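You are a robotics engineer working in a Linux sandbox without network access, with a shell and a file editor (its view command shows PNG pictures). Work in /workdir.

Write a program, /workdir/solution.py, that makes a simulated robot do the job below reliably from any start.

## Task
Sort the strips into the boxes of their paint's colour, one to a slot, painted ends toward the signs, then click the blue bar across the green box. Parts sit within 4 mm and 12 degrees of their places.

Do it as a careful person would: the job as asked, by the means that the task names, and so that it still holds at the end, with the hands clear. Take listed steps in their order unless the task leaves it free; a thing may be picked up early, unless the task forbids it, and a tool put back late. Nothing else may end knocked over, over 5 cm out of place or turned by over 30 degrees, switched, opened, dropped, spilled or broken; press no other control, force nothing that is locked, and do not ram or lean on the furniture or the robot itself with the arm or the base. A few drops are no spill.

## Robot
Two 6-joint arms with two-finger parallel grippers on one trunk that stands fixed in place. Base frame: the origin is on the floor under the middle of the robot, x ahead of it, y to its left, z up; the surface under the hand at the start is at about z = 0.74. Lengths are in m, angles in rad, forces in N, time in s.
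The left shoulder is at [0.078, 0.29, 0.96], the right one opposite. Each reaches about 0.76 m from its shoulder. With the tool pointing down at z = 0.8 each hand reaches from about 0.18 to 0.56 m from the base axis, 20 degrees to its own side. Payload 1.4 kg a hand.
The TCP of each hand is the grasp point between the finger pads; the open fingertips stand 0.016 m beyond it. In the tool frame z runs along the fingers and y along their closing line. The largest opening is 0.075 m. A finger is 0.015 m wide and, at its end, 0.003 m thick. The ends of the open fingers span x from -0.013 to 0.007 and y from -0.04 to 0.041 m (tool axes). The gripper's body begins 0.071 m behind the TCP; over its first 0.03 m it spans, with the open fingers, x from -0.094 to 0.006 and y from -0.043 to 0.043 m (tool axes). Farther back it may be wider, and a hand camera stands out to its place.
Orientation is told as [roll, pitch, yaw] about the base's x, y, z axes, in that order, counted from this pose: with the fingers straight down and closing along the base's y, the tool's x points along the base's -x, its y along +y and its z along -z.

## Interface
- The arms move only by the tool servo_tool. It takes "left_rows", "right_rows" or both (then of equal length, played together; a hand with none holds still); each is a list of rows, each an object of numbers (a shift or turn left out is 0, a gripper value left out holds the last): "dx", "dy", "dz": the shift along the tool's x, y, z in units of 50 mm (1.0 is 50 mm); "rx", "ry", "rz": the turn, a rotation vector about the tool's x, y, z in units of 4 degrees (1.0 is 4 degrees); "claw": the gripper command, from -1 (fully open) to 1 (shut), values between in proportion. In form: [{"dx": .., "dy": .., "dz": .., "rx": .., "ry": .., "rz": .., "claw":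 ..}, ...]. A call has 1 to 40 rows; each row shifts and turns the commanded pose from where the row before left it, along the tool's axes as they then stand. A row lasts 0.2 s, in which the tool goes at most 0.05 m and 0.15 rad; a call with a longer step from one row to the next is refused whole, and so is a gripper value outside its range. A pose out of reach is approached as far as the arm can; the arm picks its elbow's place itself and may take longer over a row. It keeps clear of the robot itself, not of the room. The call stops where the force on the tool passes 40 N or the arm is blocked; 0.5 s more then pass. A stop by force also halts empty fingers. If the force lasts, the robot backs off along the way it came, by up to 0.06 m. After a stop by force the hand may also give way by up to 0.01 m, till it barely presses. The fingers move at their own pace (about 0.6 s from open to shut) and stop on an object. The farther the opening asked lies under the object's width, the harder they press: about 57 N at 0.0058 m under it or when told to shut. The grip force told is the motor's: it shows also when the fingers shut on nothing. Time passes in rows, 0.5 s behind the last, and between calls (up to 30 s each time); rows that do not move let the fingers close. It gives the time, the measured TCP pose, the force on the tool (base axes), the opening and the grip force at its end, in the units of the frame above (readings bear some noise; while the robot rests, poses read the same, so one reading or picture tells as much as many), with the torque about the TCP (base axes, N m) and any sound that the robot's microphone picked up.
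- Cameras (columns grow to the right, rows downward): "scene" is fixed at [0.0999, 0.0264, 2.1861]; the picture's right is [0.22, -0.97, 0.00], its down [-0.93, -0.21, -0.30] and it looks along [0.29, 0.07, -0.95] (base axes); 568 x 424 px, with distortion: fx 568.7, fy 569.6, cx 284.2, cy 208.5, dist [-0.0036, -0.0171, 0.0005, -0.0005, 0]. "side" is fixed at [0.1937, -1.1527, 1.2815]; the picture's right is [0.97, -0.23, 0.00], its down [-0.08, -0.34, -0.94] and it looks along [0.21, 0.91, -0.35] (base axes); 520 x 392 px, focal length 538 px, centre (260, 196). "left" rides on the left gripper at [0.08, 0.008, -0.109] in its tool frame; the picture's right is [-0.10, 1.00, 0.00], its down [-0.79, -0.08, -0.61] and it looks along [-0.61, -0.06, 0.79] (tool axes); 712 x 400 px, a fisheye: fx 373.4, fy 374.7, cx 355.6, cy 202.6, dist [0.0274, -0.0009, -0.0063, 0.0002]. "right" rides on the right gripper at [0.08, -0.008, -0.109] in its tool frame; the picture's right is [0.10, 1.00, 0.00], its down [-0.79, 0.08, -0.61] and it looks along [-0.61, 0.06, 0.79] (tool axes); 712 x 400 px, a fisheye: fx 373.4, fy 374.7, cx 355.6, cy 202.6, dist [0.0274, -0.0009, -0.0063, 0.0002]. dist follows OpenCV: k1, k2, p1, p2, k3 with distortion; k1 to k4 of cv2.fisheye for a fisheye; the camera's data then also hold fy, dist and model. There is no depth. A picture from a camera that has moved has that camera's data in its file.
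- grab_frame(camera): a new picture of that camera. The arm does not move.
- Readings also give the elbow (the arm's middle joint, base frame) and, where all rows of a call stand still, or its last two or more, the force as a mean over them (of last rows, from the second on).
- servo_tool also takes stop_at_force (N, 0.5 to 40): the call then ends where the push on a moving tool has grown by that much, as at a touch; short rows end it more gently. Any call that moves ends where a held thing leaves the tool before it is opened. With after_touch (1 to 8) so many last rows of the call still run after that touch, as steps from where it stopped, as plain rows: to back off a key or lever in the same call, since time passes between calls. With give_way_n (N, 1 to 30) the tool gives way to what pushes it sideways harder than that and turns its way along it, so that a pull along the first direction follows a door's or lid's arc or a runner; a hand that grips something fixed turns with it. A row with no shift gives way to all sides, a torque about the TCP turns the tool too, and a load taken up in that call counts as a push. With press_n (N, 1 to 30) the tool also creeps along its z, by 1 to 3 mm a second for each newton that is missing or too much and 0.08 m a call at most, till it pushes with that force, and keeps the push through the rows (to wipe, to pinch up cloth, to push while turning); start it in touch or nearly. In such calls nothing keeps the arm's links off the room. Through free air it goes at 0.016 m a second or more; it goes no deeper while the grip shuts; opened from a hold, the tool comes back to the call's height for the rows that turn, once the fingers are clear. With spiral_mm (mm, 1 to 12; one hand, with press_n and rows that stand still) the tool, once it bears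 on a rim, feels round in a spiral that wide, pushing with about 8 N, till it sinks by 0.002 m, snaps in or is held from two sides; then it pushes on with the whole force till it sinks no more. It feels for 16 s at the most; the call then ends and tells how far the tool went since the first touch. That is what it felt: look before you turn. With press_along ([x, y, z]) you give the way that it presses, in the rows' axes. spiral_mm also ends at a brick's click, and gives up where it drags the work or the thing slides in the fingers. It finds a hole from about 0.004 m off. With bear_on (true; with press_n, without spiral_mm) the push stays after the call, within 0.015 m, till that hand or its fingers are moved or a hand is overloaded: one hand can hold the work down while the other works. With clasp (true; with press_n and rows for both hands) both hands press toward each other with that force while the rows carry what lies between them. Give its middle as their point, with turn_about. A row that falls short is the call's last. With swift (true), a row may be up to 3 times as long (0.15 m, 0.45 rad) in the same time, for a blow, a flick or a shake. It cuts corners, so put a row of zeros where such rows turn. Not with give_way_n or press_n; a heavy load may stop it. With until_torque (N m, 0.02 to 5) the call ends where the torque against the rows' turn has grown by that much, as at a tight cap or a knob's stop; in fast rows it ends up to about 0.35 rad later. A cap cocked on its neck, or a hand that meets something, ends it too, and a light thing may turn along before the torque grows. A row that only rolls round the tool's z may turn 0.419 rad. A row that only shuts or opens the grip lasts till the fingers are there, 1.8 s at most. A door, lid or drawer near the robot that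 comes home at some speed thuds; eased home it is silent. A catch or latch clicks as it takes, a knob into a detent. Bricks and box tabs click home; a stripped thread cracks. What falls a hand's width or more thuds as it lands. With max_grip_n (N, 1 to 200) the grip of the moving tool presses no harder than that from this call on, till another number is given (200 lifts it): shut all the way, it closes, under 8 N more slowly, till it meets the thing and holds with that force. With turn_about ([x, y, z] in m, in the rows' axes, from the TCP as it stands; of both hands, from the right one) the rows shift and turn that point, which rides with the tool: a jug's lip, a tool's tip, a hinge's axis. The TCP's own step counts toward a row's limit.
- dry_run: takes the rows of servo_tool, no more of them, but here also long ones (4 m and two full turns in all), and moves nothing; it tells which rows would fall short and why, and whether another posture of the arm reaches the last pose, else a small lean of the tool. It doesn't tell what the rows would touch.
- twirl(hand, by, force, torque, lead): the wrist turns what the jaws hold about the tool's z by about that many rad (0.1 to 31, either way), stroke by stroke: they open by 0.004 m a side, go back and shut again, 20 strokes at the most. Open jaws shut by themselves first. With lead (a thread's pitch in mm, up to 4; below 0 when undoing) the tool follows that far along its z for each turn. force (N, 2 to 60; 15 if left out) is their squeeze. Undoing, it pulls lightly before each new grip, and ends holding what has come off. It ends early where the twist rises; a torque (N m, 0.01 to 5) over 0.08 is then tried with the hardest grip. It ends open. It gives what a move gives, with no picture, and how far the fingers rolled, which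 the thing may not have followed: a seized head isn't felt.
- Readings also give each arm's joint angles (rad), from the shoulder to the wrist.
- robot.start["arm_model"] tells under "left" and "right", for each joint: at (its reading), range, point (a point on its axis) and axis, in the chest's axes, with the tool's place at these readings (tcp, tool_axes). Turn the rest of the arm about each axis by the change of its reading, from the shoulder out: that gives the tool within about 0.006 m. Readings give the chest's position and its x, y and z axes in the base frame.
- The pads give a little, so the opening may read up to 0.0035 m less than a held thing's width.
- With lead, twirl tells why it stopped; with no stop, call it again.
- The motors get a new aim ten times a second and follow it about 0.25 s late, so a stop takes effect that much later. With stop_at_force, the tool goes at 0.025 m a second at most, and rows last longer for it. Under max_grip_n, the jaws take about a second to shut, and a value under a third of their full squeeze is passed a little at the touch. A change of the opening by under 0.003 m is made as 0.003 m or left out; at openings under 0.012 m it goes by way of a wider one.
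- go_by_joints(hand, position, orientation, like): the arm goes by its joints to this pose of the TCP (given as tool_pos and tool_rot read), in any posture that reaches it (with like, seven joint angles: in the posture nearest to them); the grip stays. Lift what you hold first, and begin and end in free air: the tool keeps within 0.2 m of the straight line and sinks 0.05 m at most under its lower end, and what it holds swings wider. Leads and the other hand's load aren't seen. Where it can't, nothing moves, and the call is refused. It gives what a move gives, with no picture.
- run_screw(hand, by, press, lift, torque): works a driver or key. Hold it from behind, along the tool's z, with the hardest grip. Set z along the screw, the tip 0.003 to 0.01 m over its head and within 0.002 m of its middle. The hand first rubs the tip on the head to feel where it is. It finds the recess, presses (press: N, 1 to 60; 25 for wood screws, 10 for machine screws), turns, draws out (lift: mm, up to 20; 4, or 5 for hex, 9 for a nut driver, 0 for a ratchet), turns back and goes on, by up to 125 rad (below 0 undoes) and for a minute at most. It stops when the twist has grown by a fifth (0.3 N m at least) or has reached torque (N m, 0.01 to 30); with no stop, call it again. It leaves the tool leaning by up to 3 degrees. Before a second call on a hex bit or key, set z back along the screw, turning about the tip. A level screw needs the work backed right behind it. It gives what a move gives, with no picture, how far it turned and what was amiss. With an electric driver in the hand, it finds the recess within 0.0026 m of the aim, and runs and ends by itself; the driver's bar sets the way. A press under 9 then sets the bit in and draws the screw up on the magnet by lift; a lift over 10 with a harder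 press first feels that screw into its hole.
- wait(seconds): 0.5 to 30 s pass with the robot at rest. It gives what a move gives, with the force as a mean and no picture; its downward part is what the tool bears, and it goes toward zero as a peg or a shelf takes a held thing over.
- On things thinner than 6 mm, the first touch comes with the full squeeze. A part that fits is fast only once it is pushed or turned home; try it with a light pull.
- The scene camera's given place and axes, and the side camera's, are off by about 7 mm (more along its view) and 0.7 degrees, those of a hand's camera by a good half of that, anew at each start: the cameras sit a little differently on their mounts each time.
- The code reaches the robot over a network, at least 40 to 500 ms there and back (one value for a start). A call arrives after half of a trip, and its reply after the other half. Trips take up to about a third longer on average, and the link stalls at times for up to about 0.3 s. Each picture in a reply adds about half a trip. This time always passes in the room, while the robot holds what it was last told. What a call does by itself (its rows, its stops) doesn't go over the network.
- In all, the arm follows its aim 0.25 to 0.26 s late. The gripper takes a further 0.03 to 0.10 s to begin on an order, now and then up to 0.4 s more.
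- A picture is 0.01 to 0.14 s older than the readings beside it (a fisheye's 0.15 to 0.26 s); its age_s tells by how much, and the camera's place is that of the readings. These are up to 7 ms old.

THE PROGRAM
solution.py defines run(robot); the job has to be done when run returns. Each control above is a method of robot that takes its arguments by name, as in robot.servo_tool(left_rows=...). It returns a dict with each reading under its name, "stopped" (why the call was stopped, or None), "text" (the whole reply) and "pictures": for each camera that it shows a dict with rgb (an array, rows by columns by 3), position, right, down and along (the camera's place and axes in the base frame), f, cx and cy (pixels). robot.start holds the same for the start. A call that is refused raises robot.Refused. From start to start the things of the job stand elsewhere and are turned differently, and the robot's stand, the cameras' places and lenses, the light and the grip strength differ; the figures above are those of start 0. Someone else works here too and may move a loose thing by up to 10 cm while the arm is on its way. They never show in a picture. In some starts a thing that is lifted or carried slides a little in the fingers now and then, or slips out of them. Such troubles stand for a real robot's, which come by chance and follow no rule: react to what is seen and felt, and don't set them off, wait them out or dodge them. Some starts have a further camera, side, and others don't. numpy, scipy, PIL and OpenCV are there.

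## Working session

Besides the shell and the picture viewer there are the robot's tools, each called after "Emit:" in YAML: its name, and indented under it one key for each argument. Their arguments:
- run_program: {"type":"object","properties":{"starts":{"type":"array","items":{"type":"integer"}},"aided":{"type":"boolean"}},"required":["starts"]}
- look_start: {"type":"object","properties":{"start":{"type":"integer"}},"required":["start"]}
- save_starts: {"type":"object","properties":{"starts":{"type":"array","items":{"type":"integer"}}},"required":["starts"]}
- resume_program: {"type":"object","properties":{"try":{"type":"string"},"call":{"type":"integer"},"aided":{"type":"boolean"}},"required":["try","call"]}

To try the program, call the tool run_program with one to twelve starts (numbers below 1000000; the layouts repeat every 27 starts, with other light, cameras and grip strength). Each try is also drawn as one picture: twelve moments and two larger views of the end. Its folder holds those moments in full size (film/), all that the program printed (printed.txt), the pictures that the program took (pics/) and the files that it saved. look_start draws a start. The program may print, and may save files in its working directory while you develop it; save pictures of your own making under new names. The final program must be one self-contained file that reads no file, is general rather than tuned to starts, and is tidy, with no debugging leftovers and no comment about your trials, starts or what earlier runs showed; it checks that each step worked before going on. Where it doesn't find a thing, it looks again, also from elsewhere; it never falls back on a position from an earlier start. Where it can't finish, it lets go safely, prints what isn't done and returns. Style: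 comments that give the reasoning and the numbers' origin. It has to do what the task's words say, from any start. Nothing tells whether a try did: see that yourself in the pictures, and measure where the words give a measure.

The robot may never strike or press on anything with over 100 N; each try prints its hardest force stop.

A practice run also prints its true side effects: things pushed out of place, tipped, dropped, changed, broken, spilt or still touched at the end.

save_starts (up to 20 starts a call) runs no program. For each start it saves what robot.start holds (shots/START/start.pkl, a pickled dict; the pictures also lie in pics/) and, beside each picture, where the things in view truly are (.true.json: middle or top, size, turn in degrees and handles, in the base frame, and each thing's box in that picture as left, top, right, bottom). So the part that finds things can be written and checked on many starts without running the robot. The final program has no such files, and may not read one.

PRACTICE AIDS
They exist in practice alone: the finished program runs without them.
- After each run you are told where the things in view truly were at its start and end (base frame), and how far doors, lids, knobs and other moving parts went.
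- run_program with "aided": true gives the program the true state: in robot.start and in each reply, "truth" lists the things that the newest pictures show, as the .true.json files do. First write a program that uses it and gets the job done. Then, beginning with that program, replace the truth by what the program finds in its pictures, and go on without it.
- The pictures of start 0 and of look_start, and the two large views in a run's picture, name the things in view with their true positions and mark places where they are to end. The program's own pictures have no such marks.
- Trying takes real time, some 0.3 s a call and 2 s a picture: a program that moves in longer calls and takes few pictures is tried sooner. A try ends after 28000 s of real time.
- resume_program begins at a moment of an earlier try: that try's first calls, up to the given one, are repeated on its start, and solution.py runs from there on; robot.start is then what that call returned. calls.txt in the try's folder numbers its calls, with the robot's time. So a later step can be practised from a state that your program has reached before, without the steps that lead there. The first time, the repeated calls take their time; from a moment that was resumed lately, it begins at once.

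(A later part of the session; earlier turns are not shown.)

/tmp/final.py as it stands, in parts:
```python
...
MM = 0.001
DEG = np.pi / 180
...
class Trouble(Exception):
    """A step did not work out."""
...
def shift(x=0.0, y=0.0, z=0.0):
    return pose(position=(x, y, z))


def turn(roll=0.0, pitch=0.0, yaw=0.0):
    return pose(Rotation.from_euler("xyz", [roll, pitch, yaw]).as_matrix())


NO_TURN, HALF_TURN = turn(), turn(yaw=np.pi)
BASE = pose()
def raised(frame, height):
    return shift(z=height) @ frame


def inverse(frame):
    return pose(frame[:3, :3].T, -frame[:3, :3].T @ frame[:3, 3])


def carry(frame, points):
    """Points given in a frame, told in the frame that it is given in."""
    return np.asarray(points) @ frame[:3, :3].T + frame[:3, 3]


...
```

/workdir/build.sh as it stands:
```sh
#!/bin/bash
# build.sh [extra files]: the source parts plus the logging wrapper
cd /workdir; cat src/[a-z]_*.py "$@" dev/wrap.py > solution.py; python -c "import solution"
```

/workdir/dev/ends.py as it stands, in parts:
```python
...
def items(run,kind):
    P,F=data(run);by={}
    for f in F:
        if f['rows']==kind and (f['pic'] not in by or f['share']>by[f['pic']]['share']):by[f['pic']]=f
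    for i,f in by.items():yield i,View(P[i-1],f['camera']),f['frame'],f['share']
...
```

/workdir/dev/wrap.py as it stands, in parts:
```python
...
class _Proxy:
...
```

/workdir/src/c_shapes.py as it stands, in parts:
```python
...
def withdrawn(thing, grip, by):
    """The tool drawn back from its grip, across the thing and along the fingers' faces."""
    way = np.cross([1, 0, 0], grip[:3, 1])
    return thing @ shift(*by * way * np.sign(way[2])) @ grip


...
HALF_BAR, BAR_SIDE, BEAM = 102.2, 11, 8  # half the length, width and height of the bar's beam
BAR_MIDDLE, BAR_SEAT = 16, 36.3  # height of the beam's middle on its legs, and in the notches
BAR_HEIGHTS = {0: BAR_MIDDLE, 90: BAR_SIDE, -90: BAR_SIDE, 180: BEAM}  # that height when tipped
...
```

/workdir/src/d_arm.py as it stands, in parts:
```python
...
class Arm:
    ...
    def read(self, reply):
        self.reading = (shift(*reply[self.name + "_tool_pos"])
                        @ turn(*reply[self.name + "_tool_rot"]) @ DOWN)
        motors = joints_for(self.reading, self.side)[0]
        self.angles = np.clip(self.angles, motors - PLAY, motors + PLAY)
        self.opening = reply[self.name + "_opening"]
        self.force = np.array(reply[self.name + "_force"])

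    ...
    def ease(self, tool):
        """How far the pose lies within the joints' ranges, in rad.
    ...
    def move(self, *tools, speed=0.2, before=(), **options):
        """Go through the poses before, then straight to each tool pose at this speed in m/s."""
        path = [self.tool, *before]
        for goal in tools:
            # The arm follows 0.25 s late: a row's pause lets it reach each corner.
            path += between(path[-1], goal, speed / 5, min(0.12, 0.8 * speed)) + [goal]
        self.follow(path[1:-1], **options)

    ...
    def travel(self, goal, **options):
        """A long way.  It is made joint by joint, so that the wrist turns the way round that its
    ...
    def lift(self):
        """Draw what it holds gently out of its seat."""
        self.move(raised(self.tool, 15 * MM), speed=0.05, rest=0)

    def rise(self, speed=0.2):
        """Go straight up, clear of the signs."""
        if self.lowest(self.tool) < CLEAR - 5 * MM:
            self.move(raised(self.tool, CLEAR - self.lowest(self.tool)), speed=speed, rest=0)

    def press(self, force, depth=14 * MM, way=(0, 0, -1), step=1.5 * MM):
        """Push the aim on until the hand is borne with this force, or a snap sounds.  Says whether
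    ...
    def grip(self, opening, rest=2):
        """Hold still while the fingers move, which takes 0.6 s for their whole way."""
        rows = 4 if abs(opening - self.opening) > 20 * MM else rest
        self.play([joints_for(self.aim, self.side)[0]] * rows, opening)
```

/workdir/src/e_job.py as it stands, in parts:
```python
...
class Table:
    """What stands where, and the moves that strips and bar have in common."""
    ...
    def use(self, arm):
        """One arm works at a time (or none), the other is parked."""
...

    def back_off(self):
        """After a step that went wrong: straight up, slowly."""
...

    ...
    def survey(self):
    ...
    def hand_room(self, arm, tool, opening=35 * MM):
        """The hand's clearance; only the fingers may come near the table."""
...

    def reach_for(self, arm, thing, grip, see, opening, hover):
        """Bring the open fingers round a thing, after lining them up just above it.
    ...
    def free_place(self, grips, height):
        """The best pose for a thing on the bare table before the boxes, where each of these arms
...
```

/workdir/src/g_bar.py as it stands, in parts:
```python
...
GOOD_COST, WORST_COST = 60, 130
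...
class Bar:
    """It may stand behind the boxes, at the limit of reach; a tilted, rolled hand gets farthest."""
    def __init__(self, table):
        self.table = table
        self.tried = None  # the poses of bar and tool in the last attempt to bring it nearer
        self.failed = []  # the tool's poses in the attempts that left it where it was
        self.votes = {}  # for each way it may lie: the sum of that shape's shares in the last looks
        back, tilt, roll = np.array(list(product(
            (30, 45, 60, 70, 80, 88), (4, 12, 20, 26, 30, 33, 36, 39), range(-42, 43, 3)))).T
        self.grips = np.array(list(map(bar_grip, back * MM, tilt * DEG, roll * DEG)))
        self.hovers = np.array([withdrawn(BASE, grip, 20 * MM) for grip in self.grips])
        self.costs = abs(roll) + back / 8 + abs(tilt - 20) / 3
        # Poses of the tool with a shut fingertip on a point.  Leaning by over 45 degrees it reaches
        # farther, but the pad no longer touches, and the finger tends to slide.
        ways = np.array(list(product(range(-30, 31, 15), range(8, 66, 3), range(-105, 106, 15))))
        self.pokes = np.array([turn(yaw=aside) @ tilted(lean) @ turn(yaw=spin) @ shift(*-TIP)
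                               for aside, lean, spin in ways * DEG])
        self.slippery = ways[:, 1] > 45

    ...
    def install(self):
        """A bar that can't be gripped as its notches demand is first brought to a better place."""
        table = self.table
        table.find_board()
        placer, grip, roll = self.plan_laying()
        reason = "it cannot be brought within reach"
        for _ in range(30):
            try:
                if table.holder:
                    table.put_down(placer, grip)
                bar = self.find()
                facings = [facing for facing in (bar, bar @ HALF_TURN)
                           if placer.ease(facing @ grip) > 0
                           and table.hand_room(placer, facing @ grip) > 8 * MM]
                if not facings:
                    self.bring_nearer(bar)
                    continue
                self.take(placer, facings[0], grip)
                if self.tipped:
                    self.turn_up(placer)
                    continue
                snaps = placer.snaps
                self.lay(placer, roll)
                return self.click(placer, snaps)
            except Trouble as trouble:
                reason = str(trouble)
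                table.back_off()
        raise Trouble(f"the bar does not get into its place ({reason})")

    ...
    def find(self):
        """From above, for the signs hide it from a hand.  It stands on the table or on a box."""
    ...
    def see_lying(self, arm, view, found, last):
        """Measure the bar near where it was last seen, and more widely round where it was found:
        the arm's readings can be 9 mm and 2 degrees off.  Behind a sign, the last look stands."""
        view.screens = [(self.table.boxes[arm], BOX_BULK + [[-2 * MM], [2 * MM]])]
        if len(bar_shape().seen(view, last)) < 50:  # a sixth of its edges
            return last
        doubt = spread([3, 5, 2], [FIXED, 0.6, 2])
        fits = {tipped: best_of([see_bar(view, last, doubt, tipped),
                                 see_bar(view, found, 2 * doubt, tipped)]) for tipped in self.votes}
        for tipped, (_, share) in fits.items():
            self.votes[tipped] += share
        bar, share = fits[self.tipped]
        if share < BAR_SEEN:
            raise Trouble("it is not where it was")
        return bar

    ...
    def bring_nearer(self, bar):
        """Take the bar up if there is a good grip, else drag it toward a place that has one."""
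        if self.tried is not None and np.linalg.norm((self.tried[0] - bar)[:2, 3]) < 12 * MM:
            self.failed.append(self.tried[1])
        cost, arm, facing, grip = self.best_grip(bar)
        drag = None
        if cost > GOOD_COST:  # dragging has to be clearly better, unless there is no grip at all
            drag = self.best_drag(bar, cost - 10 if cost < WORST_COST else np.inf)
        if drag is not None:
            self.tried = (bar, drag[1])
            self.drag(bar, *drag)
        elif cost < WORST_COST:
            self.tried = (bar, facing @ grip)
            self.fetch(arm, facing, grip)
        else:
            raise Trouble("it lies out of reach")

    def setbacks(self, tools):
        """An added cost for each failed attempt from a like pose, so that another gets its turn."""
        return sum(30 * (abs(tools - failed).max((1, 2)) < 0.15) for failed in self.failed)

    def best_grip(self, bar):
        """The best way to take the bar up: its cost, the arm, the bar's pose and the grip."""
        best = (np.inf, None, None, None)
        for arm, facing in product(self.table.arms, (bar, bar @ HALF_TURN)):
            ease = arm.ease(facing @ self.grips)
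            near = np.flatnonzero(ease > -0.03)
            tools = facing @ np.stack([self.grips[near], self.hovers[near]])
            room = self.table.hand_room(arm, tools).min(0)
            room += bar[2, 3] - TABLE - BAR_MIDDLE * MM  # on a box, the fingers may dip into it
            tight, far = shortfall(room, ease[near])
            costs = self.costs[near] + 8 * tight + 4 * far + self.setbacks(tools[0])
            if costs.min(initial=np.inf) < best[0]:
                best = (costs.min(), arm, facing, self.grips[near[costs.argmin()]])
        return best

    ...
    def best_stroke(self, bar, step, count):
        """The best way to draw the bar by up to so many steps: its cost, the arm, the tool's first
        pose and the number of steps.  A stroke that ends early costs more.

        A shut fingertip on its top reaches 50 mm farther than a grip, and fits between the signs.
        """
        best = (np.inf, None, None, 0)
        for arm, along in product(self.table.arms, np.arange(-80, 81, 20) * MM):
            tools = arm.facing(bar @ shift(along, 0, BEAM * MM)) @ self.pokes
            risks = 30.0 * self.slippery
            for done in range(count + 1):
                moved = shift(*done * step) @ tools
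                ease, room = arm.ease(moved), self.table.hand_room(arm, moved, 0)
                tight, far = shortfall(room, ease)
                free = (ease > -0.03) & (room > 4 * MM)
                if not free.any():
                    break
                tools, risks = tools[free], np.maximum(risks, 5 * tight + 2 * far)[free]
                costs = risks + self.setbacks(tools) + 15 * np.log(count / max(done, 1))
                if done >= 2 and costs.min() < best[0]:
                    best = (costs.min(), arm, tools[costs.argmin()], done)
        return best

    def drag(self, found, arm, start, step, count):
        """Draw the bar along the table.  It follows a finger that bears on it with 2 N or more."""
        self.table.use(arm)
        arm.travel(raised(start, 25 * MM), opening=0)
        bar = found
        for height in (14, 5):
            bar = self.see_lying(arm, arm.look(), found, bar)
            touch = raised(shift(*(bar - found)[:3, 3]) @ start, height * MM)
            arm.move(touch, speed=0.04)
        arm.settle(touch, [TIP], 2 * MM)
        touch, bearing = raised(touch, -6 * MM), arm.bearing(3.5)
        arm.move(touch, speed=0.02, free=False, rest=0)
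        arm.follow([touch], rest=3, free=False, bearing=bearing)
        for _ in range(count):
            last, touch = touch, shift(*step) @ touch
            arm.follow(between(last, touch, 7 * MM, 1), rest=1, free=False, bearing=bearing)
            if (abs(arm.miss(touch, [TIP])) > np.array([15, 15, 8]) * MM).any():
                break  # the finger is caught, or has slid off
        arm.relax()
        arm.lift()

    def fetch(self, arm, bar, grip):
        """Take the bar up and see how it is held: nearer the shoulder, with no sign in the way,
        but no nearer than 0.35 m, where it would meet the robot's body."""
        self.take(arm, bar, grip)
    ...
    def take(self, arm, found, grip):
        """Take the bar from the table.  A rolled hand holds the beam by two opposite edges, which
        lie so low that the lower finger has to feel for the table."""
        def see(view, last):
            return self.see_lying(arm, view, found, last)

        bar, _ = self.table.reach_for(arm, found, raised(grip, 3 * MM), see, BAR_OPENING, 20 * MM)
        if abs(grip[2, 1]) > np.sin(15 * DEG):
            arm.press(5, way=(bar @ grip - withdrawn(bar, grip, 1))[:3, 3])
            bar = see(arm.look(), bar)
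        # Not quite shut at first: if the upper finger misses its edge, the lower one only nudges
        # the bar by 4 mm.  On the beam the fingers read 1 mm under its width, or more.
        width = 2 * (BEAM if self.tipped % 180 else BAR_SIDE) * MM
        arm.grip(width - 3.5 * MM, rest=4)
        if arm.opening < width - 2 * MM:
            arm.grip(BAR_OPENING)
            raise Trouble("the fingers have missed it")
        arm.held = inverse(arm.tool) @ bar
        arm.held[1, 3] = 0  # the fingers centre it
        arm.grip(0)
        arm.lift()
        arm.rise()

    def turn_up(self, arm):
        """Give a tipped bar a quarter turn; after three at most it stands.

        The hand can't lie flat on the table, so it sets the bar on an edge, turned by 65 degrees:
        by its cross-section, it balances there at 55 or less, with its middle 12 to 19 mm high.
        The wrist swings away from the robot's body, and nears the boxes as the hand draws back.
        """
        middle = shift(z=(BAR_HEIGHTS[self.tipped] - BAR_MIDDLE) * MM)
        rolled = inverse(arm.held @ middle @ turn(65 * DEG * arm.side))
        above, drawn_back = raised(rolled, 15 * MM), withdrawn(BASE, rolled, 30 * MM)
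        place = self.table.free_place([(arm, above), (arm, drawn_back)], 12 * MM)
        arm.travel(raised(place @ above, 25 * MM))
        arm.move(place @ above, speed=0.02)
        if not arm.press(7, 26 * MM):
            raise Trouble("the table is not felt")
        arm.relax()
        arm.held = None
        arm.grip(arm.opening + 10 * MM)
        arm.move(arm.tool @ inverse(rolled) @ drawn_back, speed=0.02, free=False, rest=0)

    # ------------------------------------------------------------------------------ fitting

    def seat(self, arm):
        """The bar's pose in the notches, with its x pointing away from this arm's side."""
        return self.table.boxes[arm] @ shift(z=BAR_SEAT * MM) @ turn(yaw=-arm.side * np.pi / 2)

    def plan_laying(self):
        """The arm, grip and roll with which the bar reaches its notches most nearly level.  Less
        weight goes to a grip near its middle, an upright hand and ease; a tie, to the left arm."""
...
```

```bash
cd /workdir; python - <<'E'
p='src/g_bar.py'; s=open(p).read()
def rep(a,b):
    global s
    assert a in s, a
    s=s.replace(a,b)
rep('''        if not arm.press(7, 26 * MM):
            raise Trouble("the table is not felt")
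''','''        arm.press(11, 26 * MM)
''')
rep('''        for tipped, (_, share) in fits.items():
            self.votes[tipped] += share
''','''        # On a standing bar the other shapes find up to 0.8 as many edges as its own; on a tipped
        # one, whose legs show faintly, 0.9 or more.
        for tipped, (_, share) in fits.items():
            self.votes[tipped] += share if tipped else 0.86 * share
''')
rep('''        self.tried = None  # the poses of bar and tool in the last attempt to bring it nearer
        self.failed = []  # the tool's poses in the attempts that left it where it was
''','''        self.tried = None  # the poses of bar and tool in the last attempt to take or drag it
        self.failed = []  # the tool's poses in the attempts that left it where it was
''')
rep('''                bar = self.find()
                facings = [facing for facing in (bar, bar @ HALF_TURN)
                           if placer.ease(facing @ grip) > 0
                           and table.hand_room(placer, facing @ grip) > 8 * MM]
''','''                bar = self.find()
                if self.tried and np.linalg.norm((self.tried[0] - bar)[:2, 3]) < 12 * MM:
                    self.failed.append(self.tried[1])
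                facings = [facing for facing in (bar, bar @ HALF_TURN)
                           if placer.ease(facing @ grip) > 0 and self.setbacks(facing @ grip) < 2
                           and table.hand_room(placer, facing @ grip) > 8 * MM]
''')
rep('''        if self.tried is not None and np.linalg.norm((self.tried[0] - bar)[:2, 3]) < 12 * MM:
            self.failed.append(self.tried[1])
        cost, arm''','''        cost, arm''')
rep('''            self.tried = (bar, drag[1])
            self.drag(bar, *drag)
        elif cost < WORST_COST:
            self.tried = (bar, facing @ grip)
''','''            self.drag(bar, *drag)
        elif cost < WORST_COST:
''')
rep('''        """An added cost for each failed attempt from a like pose, so that another gets its turn."""
        return sum(30 * (abs(tools - failed).max((1, 2)) < 0.15) for failed in self.failed)
''','''        """How often an attempt from a like pose has failed; another is then to get its turn."""
        return sum(abs(tools - failed).max((-2, -1)) < 0.15 for failed in self.failed)
''')
rep("4 * far + self.setbacks(tools[0])","4 * far + 30 * self.setbacks(tools[0])")
rep("costs = risks + self.setbacks(tools) +","costs = risks + 30 * self.setbacks(tools) +")
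rep('''        self.table.use(arm)
        arm.travel(raised(start, 25 * MM), opening=0)
''','''        self.tried = (found, start)
        self.table.use(arm)
        arm.travel(raised(start, 25 * MM), opening=0)
''')
rep('''        bar, _ = self.table.reach_for(arm, found,''','''        self.tried = (found, found @ grip)
        bar, _ = self.table.reach_for(arm, found,''')
rep('''        arm.lift()
        arm.rise()

''','''        arm.lift()
        arm.rise()
        self.tried, self.failed = None, []

''')
open(p,'w').write(s)
E
cat > dev/t_tip.py <<'E'


def run(robot):
    table = Table(robot); table.survey()
    job = Bar(table)
    real = Bar.tipped.fget; state = {'fake': True}
    turn_up = Bar.turn_up
    def first(self, arm):
        print(_Proxy.npic, 'turn', real(self), {k: round(float(v), 2) for k, v in self.votes.items()}, 'opening', round(arm.opening * 1000, 1))
        turn_up(self, arm)
    Bar.turn_up = first
    lay = Bar.lay
    def fake(self, arm, roll):
        if state['fake']:
            state['fake'] = False
            self.turn_up(arm); raise Trouble('tipped on purpose')
        print(_Proxy.npic, 'lay', {k: round(float(v), 2) for k, v in self.votes.items()})
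        lay(self, arm, roll)
    Bar.lay = fake
    job.install(); print('installed')
    table.back_off(); table.use(None)
E
./build.sh dev/t_tip.py
```

```text
(no output)
```

Emit:
run_program:
  starts: [297,307,311,300]
  aided: true

```text
start 297: the program ran to its end; ended at 292 s after 182 calls; force stops 0; side effects: none; picture: runs/039_start297/film.png
truly, at the start (base frame, m): yellow-tipped strip middle [0.5, 0.486, 0.766], turned -108.0 degrees; green-tipped strip middle [0.493, 0.465, 0.766], turned -108.0 degrees; green-tipped strip middle [0.486, 0.444, 0.766], turned 72.0 degrees; yellow-tipped strip middle [0.48, 0.423, 0.766], turned -108.0 degrees; green-tipped strip middle [0.473, 0.402, 0.766], turned -108.0 degrees; yellow-tipped strip middle [0.466, 0.381, 0.766], turned 72.0 degrees; yellow-tipped strip middle [0.459, 0.36, 0.766], turned -108.0 degrees; green-tipped strip middle [0.453, 0.339, 0.766], turned -108.0 degrees; green-tipped strip middle [0.389, -0.206, 0.766], turned -96.0 degrees; red-tipped strip middle [0.386, -0.227, 0.766], turned 84.0 degrees; green-tipped strip middle [0.384, -0.249, 0.766], turned -96.0 degrees; green-tipped strip middle [0.382, -0.271, 0.766], turned -96.0 degrees; red-tipped strip middle [0.38, -0.293, 0.766], turned -96.0 degrees; red-tipped strip middle [0.378, -0.315, 0.766], turned -96.0 degrees; green-tipped strip middle [0.376, -0.337, 0.766], turned 84.0 degrees; red-tipped strip middle [0.374, -0.359, 0.766], turned -96.0 degrees
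truly, at the end (base frame, m): yellow-tipped strip middle [0.5, 0.486, 0.766], turned -108.0 degrees; green-tipped strip middle [0.493, 0.465, 0.766], turned -108.0 degrees; green-tipped strip middle [0.486, 0.444, 0.766], turned 72.0 degrees; yellow-tipped strip middle [0.48, 0.423, 0.766], turned -108.0 degrees; green-tipped strip middle [0.473, 0.402, 0.766], turned -108.0 degrees; yellow-tipped strip middle [0.466, 0.381, 0.766], turned 72.0 degrees; yellow-tipped strip middle [0.459, 0.36, 0.766], turned -108.0 degrees; green-tipped strip middle [0.453, 0.339, 0.766], turned -108.0 degrees; green-tipped strip middle [0.389, -0.206, 0.766], turned -96.0 degrees; red-tipped strip middle [0.386, -0.227, 0.766], turned 84.0 degrees; green-tipped strip middle [0.384, -0.249, 0.766], turned -96.0 degrees; green-tipped strip middle [0.382, -0.271, 0.766], turned -96.0 degrees; red-tipped strip middle [0.38, -0.293, 0.766], turned -96.0 degrees; red-tipped strip middle [0.378, -0.315, 0.766], turned -96.0 degrees; green-tipped strip middle [0.376, -0.337, 0.766], turned 84.0 degrees; red-tipped strip middle [0.374, -0.359, 0.766], turned -96.0 degrees
26 turn 0 {0: 2.37, 90: 1.69, -90: 1.94, 180: 1.8} opening 21.0
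34 lay {0: 1.69, 90: 1.3, -90: 1.31, 180: 1.18}
installed

start 307: the program ran to its end; ended at 465 s after 303 calls; force stops 0; side effects: none; picture: runs/039_start307/film.png
truly, at the start (base frame, m): yellow-tipped strip middle [0.528, 0.414, 0.766], turned -79.0 degrees; green-tipped strip middle [0.532, 0.392, 0.766], turned -79.0 degrees; green-tipped strip middle [0.537, 0.371, 0.766], turned 101.0 degrees; yellow-tipped strip middle [0.541, 0.349, 0.766], turned -79.0 degrees; green-tipped strip middle [0.545, 0.327, 0.766], turned -79.0 degrees; yellow-tipped strip middle [0.549, 0.306, 0.766], turned 101.0 degrees; yellow-tipped strip middle [0.553, 0.284, 0.766], turned -79.0 degrees; green-tipped strip middle [0.557, 0.263, 0.766], turned -79.0 degrees; green-tipped strip middle [0.45, -0.247, 0.766], turned -104.0 degrees; red-tipped strip middle [0.445, -0.269, 0.766], turned 76.0 degrees; green-tipped strip middle [0.439, -0.29, 0.766], turned -104.0 degrees; green-tipped strip middle [0.434, -0.311, 0.766], turned -104.0 degrees; red-tipped strip middle [0.429, -0.333, 0.766], turned -104.0 degrees; red-tipped strip middle [0.424, -0.354, 0.766], turned -104.0 degrees; green-tipped strip middle [0.419, -0.375, 0.766], turned 76.0 degrees; red-tipped strip middle [0.414, -0.397, 0.766], turned -104.0 degrees
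truly, at the end (base frame, m): yellow-tipped strip middle [0.528, 0.414, 0.766], turned -79.0 degrees; green-tipped strip middle [0.532, 0.392, 0.766], turned -79.0 degrees; green-tipped strip middle [0.537, 0.371, 0.766], turned 101.0 degrees; yellow-tipped strip middle [0.541, 0.349, 0.766], turned -79.0 degrees; green-tipped strip middle [0.545, 0.327, 0.766], turned -79.0 degrees; yellow-tipped strip middle [0.549, 0.306, 0.766], turned 101.0 degrees; yellow-tipped strip middle [0.553, 0.284, 0.766], turned -79.0 degrees; green-tipped strip middle [0.557, 0.263, 0.766], turned -79.0 degrees; green-tipped strip middle [0.45, -0.247, 0.766], turned -104.0 degrees; red-tipped strip middle [0.445, -0.269, 0.766], turned 76.0 degrees; green-tipped strip middle [0.439, -0.29, 0.766], turned -104.0 degrees; green-tipped strip middle [0.434, -0.311, 0.766], turned -104.0 degrees; red-tipped strip middle [0.429, -0.333, 0.766], turned -104.0 degrees; red-tipped strip middle [0.424, -0.354, 0.766], turned -104.0 degrees; green-tipped strip middle [0.419, -0.375, 0.766], turned 76.0 degrees; red-tipped strip middle [0.414, -0.397, 0.766], turned -104.0 degrees
34 turn 0 {0: 2.49, 90: 1.87, -90: 1.82, 180: 1.84} opening 20.8
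38 turn 90 {0: 1.87, 90: 2.27, -90: 1.65, 180: 1.87} opening 16.0
43 turn 180 {0: 2.7, 90: 2.3, -90: 2.13, 180: 3.18} opening 20.8
46 turn -90 {0: 1.23, 90: 1.27, -90: 1.61, 180: 1.2} opening 16.0
49 lay {0: 1.59, 90: 1.26, -90: 1.19, 180: 1.14}
installed

start 311: the program ran to its end; ended at 444 s after 287 calls; force stops 0; side effects: none; picture: runs/039_start311/film.png
truly, at the start (base frame, m): yellow-tipped strip middle [0.424, 0.45, 0.766], turned -57.0 degrees; green-tipped strip middle [0.436, 0.431, 0.766], turned -57.0 degrees; green-tipped strip middle [0.448, 0.413, 0.766], turned 123.0 degrees; yellow-tipped strip middle [0.46, 0.394, 0.766], turned -57.0 degrees; green-tipped strip middle [0.472, 0.376, 0.766], turned -57.0 degrees; yellow-tipped strip middle [0.483, 0.358, 0.766], turned 123.0 degrees; yellow-tipped strip middle [0.495, 0.339, 0.766], turned -57.0 degrees; green-tipped strip middle [0.507, 0.321, 0.766], turned -57.0 degrees; green-tipped strip middle [0.569, -0.243, 0.766], turned -80.0 degrees; red-tipped strip middle [0.573, -0.264, 0.766], turned 100.0 degrees; green-tipped strip middle [0.577, -0.286, 0.766], turned -80.0 degrees; green-tipped strip middle [0.581, -0.308, 0.766], turned -80.0 degrees; red-tipped strip middle [0.585, -0.329, 0.766], turned -80.0 degrees; red-tipped strip middle [0.589, -0.351, 0.766], turned -80.0 degrees; green-tipped strip middle [0.592, -0.373, 0.766], turned 100.0 degrees; red-tipped strip middle [0.596, -0.394, 0.766], turned -80.0 degrees
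truly, at the end (base frame, m): yellow-tipped strip middle [0.424, 0.45, 0.766], turned -57.0 degrees; green-tipped strip middle [0.436, 0.431, 0.766], turned -57.0 degrees; green-tipped strip middle [0.448, 0.413, 0.766], turned 123.0 degrees; yellow-tipped strip middle [0.46, 0.394, 0.766], turned -57.0 degrees; green-tipped strip middle [0.472, 0.376, 0.766], turned -57.0 degrees; yellow-tipped strip middle [0.483, 0.358, 0.766], turned 123.0 degrees; yellow-tipped strip middle [0.495, 0.339, 0.766], turned -57.0 degrees; green-tipped strip middle [0.507, 0.321, 0.766], turned -57.0 degrees; green-tipped strip middle [0.569, -0.243, 0.766], turned -80.0 degrees; red-tipped strip middle [0.573, -0.264, 0.766], turned 100.0 degrees; green-tipped strip middle [0.577, -0.286, 0.766], turned -80.0 degrees; green-tipped strip middle [0.581, -0.308, 0.766], turned -80.0 degrees; red-tipped strip middle [0.585, -0.329, 0.766], turned -80.0 degrees; red-tipped strip middle [0.589, -0.351, 0.766], turned -80.0 degrees; green-tipped strip middle [0.592, -0.373, 0.766], turned 100.0 degrees; red-tipped strip middle [0.596, -0.394, 0.766], turned -80.0 degrees
26 turn 0 {0: 1.58, 90: 1.11, -90: 1.17, 180: 1.21} opening 21.1
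31 turn -90 {0: 2.29, 90: 1.89, -90: 3.03, 180: 2.39} opening 15.8
35 turn 180 {0: 2.09, 90: 1.38, -90: 1.61, 180: 2.24} opening 20.8
40 turn 90 {0: 2.5, 90: 2.98, -90: 2.34, 180: 2.42} opening 15.8
44 lay {0: 2.25, 90: 1.8, -90: 1.75, 180: 1.78}
installed

start 300: the program ran to its end; ended at 498 s after 237 calls; force stops 0; side effects: none; picture: runs/039_start300/film.png
truly, at the start (base frame, m): yellow-tipped strip middle [0.533, 0.373, 0.766], turned -103.0 degrees; green-tipped strip middle [0.528, 0.351, 0.766], turned -103.0 degrees; green-tipped strip middle [0.523, 0.33, 0.766], turned 77.0 degrees; yellow-tipped strip middle [0.518, 0.308, 0.766], turned -103.0 degrees; green-tipped strip middle [0.513, 0.287, 0.766], turned -103.0 degrees; yellow-tipped strip middle [0.508, 0.265, 0.766], turned 77.0 degrees; yellow-tipped strip middle [0.503, 0.244, 0.766], turned -103.0 degrees; green-tipped strip middle [0.498, 0.223, 0.766], turned -103.0 degrees; green-tipped strip middle [0.491, -0.346, 0.766], turned -101.0 degrees; red-tipped strip middle [0.487, -0.368, 0.766], turned 79.0 degrees; green-tipped strip middle [0.483, -0.389, 0.766], turned -101.0 degrees; green-tipped strip middle [0.479, -0.411, 0.766], turned -101.0 degrees; red-tipped strip middle [0.474, -0.432, 0.766], turned -101.0 degrees; red-tipped strip middle [0.47, -0.454, 0.766], turned -101.0 degrees; green-tipped strip middle [0.466, -0.476, 0.766], turned 79.0 degrees; red-tipped strip middle [0.462, -0.497, 0.766], turned -101.0 degrees
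truly, at the end (base frame, m): yellow-tipped strip middle [0.533, 0.373, 0.766], turned -103.0 degrees; green-tipped strip middle [0.528, 0.351, 0.766], turned -103.0 degrees; green-tipped strip middle [0.523, 0.33, 0.766], turned 77.0 degrees; yellow-tipped strip middle [0.518, 0.308, 0.766], turned -103.0 degrees; green-tipped strip middle [0.513, 0.287, 0.766], turned -103.0 degrees; yellow-tipped strip middle [0.508, 0.265, 0.766], turned 77.0 degrees; yellow-tipped strip middle [0.503, 0.244, 0.766], turned -103.0 degrees; green-tipped strip middle [0.498, 0.223, 0.766], turned -103.0 degrees; green-tipped strip middle [0.491, -0.346, 0.766], turned -101.0 degrees; red-tipped strip middle [0.487, -0.368, 0.766], turned 79.0 degrees; green-tipped strip middle [0.483, -0.389, 0.766], turned -101.0 degrees; green-tipped strip middle [0.479, -0.411, 0.766], turned -101.0 degrees; red-tipped strip middle [0.474, -0.432, 0.766], turned -101.0 degrees; red-tipped strip middle [0.47, -0.454, 0.766], turned -101.0 degrees; green-tipped strip middle [0.466, -0.476, 0.766], turned 79.0 degrees; red-tipped strip middle [0.462, -0.497, 0.766], turned -101.0 degrees
28 turn 0 {0: 2.11, 90: 1.68, -90: 1.8, 180: 1.93} opening 21.2
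37 lay {0: 1.53, 90: 1.09, -90: 1.16, 180: 1.2}
44 lay {0: 2.11, 90: 1.74, -90: 1.89, 180: 1.94}
installed
```

```bash
cd /workdir; for d in runs/039_start297 runs/039_start300; do echo $d; grep -E 'STOP|free_place|turn_up|TROUBLE|SOUND|< press|> take|> fetch|> drag|> lay|> click|spot blue' $d/notes.txt | tr -s ' ' | cut -c1-200 ; done; python dev/t35.py 039_start297 26 27 | tail -28
```

```text
runs/039_start297
[18 75] spot blue [693. 305.] 42.0 0.77
[18 75] > fetch left [693.1 303.76 755.99] [-47.2 2.35 11.04]
[18 75] > take left [693.1 303.76 755.99] [-47.2 2.35 11.04]
[22 105] < free_place [304.77 26.18 756. ] -90.0
[22 118] < press True [304.7 66.57 768.91] [-2.3 2.6 12.5]
[23 128] spot blue [300. 26.] 90.0 0.72
[23 128] > take left [303.06 25.74 755.99] [-40.99 0. 11.4 ]
[26 144] > turn_up left
[26 144] < free_place [244.77 -33.82 752. ] -75.0
[26 169] < press False [244.78 9.55 761.54] [-3.9 0.4 10.1]
[26 173] TROUBLE fake tipped on purpose
[27 179] spot blue [222. -34.] 104.0 0.66
[27 179] > fetch right [224.99 -34.82 756. ] [-70.38 -0.6 11.4 ]
[27 179] > take right [224.99 -34.82 756. ] [-70.38 -0.6 11.4 ]
[31 198] < free_place [264.51 269.03 756. ] 75.0
[31 210] < press True [249.72 209.55 772.19] [ 1. 4. 12.2]
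[32 223] spot blue [267. 272.] 76.0 0.58
[32 223] > take left [267.03 270.07 756. ] [-40.99 0. 11.4 ]
[34 240] > lay left 0.0
[37 265] > click left 0
[38 284] SOUND heard snap
[38 284] < press True [505.71 57.94 802.16] [-6.5 4.5 23. ]
runs/039_start300
[18 92] spot blue [690. 209.] 88.0 0.81
[18 92] > fetch left [687.05 209.32 756. ] [-30.38 -5.18 10.18]
[18 92] > take left [687.05 209.32 756. ] [-30.38 -5.18 10.18]
[22 136] < press True [687.01 244.48 761.96] [-9.8 1.3 5.6]
[24 148] < free_place [ 310.3 -170.43 756. ] -90.0
[24 161] < press True [ 304.9 -140.63 769.75] [-3.9 0.2 13.1]
[25 175] spot blue [ 309. -166.] 88.0 0.86
[25 175] > take left [ 310.16 -164.68 755.99] [-43.4 0. 11.09]
[28 198] > turn_up left
[28 198] < free_place [ 250.3 -230.43 752. ] -75.0
[28 230] < press False [ 247.07 -185.24 761.55] [-2.6 4.7 7. ]
[28 236] TROUBLE fake tipped on purpose
[29 244] spot blue [ 234. -214.] 96.0 0.82
[29 244] > take left [ 235.62 -216.47 755.99] [-43.4 0. 11.09]
[29 252] STOP None ["left hand out of reach, approached as far as the arm can: row 26 (row 26: the arm would meet the robot's body; short by 0.007 m and 0.017 rad)"]
[29 252] TROUBLE play the left arm was stopped
[30 258] spot blue [ 234. -214.] 96.0 0.82
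[30 258] > take left [ 235.62 -216.52 755.99] [-43.4 0. 11.09]
[30 267] STOP None ["left hand out of reach, approached as far as the arm can: row 27 (row 27: the arm would meet the robot's body; short by 0.025 m and 0.017 rad)"]
[30 267] TROUBLE play the left arm was stopped
[31 274] spot blue [ 234. -214.] 96.0 0.82
[31 274] > fetch right [ 235.62 -216.51 755.99] [-45.38 0. 11.42]
[31 274] > take right [ 235.62 -216.51 755.99] [-45.38 0. 11.42]
[34 300] < free_place [ 290.08 -258.35 756. ] -75.0
[34 318] < press True [ 278.07 -213.91 768.32] [ 2. 0.3 15.1]
[35 333] spot blue [ 291. -259.] 104.0 0.85
[35 333] > take left [ 291.79 -260.8 755.99] [-43.4 0. 11.09]
[37 357] > lay left 0.0
[40 372] TROUBLE see_held it has moved in the fingers
[40 375] < free_place [ 292.67 -139.38 756. ] -90.0
[40 390] < press True [ 293.03 -101.47 773.73] [ 0.6 0.9 12.8]
[41 402] spot blue [ 297. -136.] 90.0 0.84
[41 402] > take left [ 296.39 -137.16 755.99] [-43.4 0. 11.09]
[44 427] > lay left 0.0
[49 462] > click left 0
[50 488] SOUND heard snap
[50 488] < press True [509.62 -49.63 805.23] [-4.3 3.3 22.3]
4 tip [304.8  61.4 750.2] aim [305.4  61.  749.3] F [-1.3  2.3  2.4] q [-0.75  0.45  1.96  0.4  -0.32 -0.82]
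2 tip [308.2  61.8 766. ] aim [307.1  60.1 768.3] F [-0.7 -0.6 -2.4] q [-0.74  0.4   1.94  0.45 -0.32 -0.82]
2 tip [314.6  59.7 831.3] aim [308.8  60.4 832.9] F [-0.3  0.4 -2. ] q [-0.73  0.25  1.84  0.69 -0.33 -0.83]
23 tip [233.    3.1 787.6] aim [232.9   1.6 788.1] F [-2.4  1.1  1. ] q [-0.64  1.04  1.22  1.38 -1.1  -0.79]
8 tip [232.6   2.6 761.9] aim [231.2   1.5 763.3] F [-3.6  1.   0.2] q [-0.64  1.1   1.22  1.31 -1.1  -0.8 ]
2 tip [232.8   2.8 760.2] aim [232.8   0.9 760.2] F [-0.7 -0.2  1.4] q [-0.64  1.1   1.22  1.31 -1.1  -0.79]
2 tip [233.2   3.5 758.2] aim [232.7   1.3 758.6] F [-2.8  1.2  1.6] q [-0.64  1.11  1.21  1.31 -1.1  -0.79]
2 tip [232.1   2.5 757.2] aim [231.6   0.7 756.6] F [-0.3  0.2  0.7] q [-0.65  1.11  1.22  1.3  -1.1  -0.8 ]
2 tip [231.3   2.4 757.4] aim [231.4   1.1 755.1] F [-2.6  0.2  1.3] q [-0.65  1.11  1.21  1.31 -1.1  -0.8 ]
2 tip [231.5   2.8 757.8] aim [231.4   1.3 753.4] F [-3.   1.5  2.1] q [-0.65  1.12  1.21  1.31 -1.1  -0.79]
2 tip [230.8   2.4 758.2] aim [231.1   1.8 751.8] F [-3.8  1.1  2.3] q [-0.65  1.12  1.2   1.32 -1.1  -0.8 ]
2 tip [231.4   3.1 757.5] aim [229.9   4.4 749.6] F [-1.9  0.9  4.7] q [-0.65  1.12  1.2   1.32 -1.1  -0.79]
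2 tip [231.8   3.6 757.6] aim [231.1   5.3 747.3] F [-2.5  1.6  6.3] q [-0.64  1.12  1.2   1.33 -1.1  -0.8 ]
2 tip [232.1   4.  757.9] aim [231.    5.7 745.8] F [-2.7  1.6  6.7] q [-0.64  1.12  1.2   1.33 -1.1  -0.8 ]
2 tip [231.9   4.1 757.8] aim [230.    5.4 744.3] F [-3.2  0.1  7.6] q [-0.64  1.13  1.19  1.34 -1.1  -0.8 ]
2 tip [231.1   3.7 757. ] aim [229.1   4.9 742.8] F [-1.3  0.7  7.6] q [-0.64  1.13  1.2   1.33 -1.1  -0.79]
2 tip [231.    3.4 757. ] aim [228.7   4.7 741.3] F [-3.9  0.5  7.5] q [-0.65  1.13  1.19  1.33 -1.1  -0.79]
2 tip [230.5   3.5 756.2] aim [228.8   4.7 739.6] F [-1.8  0.3  7.6] q [-0.65  1.13  1.19  1.33 -1.1  -0.79]
2 tip [229.4   3.7 756. ] aim [228.9   4.8 737.8] F [-3.   0.8  7.6] q [-0.65  1.14  1.18  1.34 -1.1  -0.79]
2 tip [228.9   4.5 754.8] aim [229.9   5.3 736.2] F [-1.7  0.6  7.9] q [-0.65  1.14  1.19  1.34 -1.1  -0.79]
2 tip [230.1   5.3 753.8] aim [231.    5.9 734.5] F [-2.2  1.1  7.7] q [-0.64  1.14  1.19  1.34 -1.1  -0.8 ]
2 tip [230.3   5.3 754. ] aim [231.1   5.9 733.3] F [-3.9  0.4 10.1] q [-0.64  1.14  1.18  1.34 -1.1  -0.8 ]
2 tip [231.    3.6 762.7] aim [228.7   4.9 755.4] F [-3.2  1.7  4.5] q [-0.65  1.13  1.17  1.37 -1.1  -0.8 ]
2 tip [230.8   3.4 763.5] aim [228.7   4.9 755.4] F [-2.9  1.5  5.1] q [-0.65  1.13  1.17  1.38 -1.1  -0.8 ]
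8 tip [259.    9.4 775.1] aim [256.9  13.4 774.6] F [-3.1  0.4  1.8] q [-0.59  1.19  1.01  1.56 -1.08 -0.88]
5 tip [258.4  11.2 834.9] aim [257.8  11.6 837.9] F [ 1.1  0.  -1. ] q [-0.59  1.04  1.04  1.68 -1.08 -0.88]
19 tip [242.9 457.5 959.2] aim [242.3 460.8 963.5] F [2.2 0.1 0.7] q [ 0.56  0.03  1.57  1.49 -0.02 -0.59]
pic 27
```

```bash
cd /workdir; python - <<'E'
p='src/g_bar.py'; s=open(p).read()
a=s.index("    def turn_up(self, arm):"); b=s.index("    # ------------------------------------------------------------------------------ fitting")
new='''    def turn_up(self, arm):
        """Give a tipped bar a quarter turn; after three at most it stands.

        The hand can't lie flat on the table, so it sets the bar on an edge, turned by 65 degrees:
        by its cross-section, it balances there at 55 or less.  The wrist swings away from the
        robot's body, and comes nearest to the boxes as the hand draws back.
        """
        roll, middle = 65 * DEG * arm.side, shift(z=(BAR_HEIGHTS[self.tipped] - BAR_MIDDLE) * MM)
        edges = list(product([0], (-BAR_SIDE, BAR_SIDE), (-BAR_MIDDLE, BEAM)))
        height = -carry(turn(self.tipped * DEG - roll), edges)[:, 2].min() * MM
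        rolled = inverse(arm.held @ middle @ turn(roll))
        above, drawn_back = raised(rolled, 15 * MM), withdrawn(BASE, rolled, 30 * MM)
        place = self.table.free_place([(arm, above), (arm, drawn_back)], height)
        arm.travel(raised(place @ above, 25 * MM))
        arm.move(place @ above, place @ rolled, speed=0.02, free=False)
        arm.held = None
        arm.grip(arm.opening + 10 * MM)
        arm.move(place @ drawn_back, speed=0.02, free=False, rest=0)

'''
s=s[:a]+new+s[b:]; open(p,'w').write(s)
E
./build.sh dev/t_tip.py
```

```text
(no output)
```

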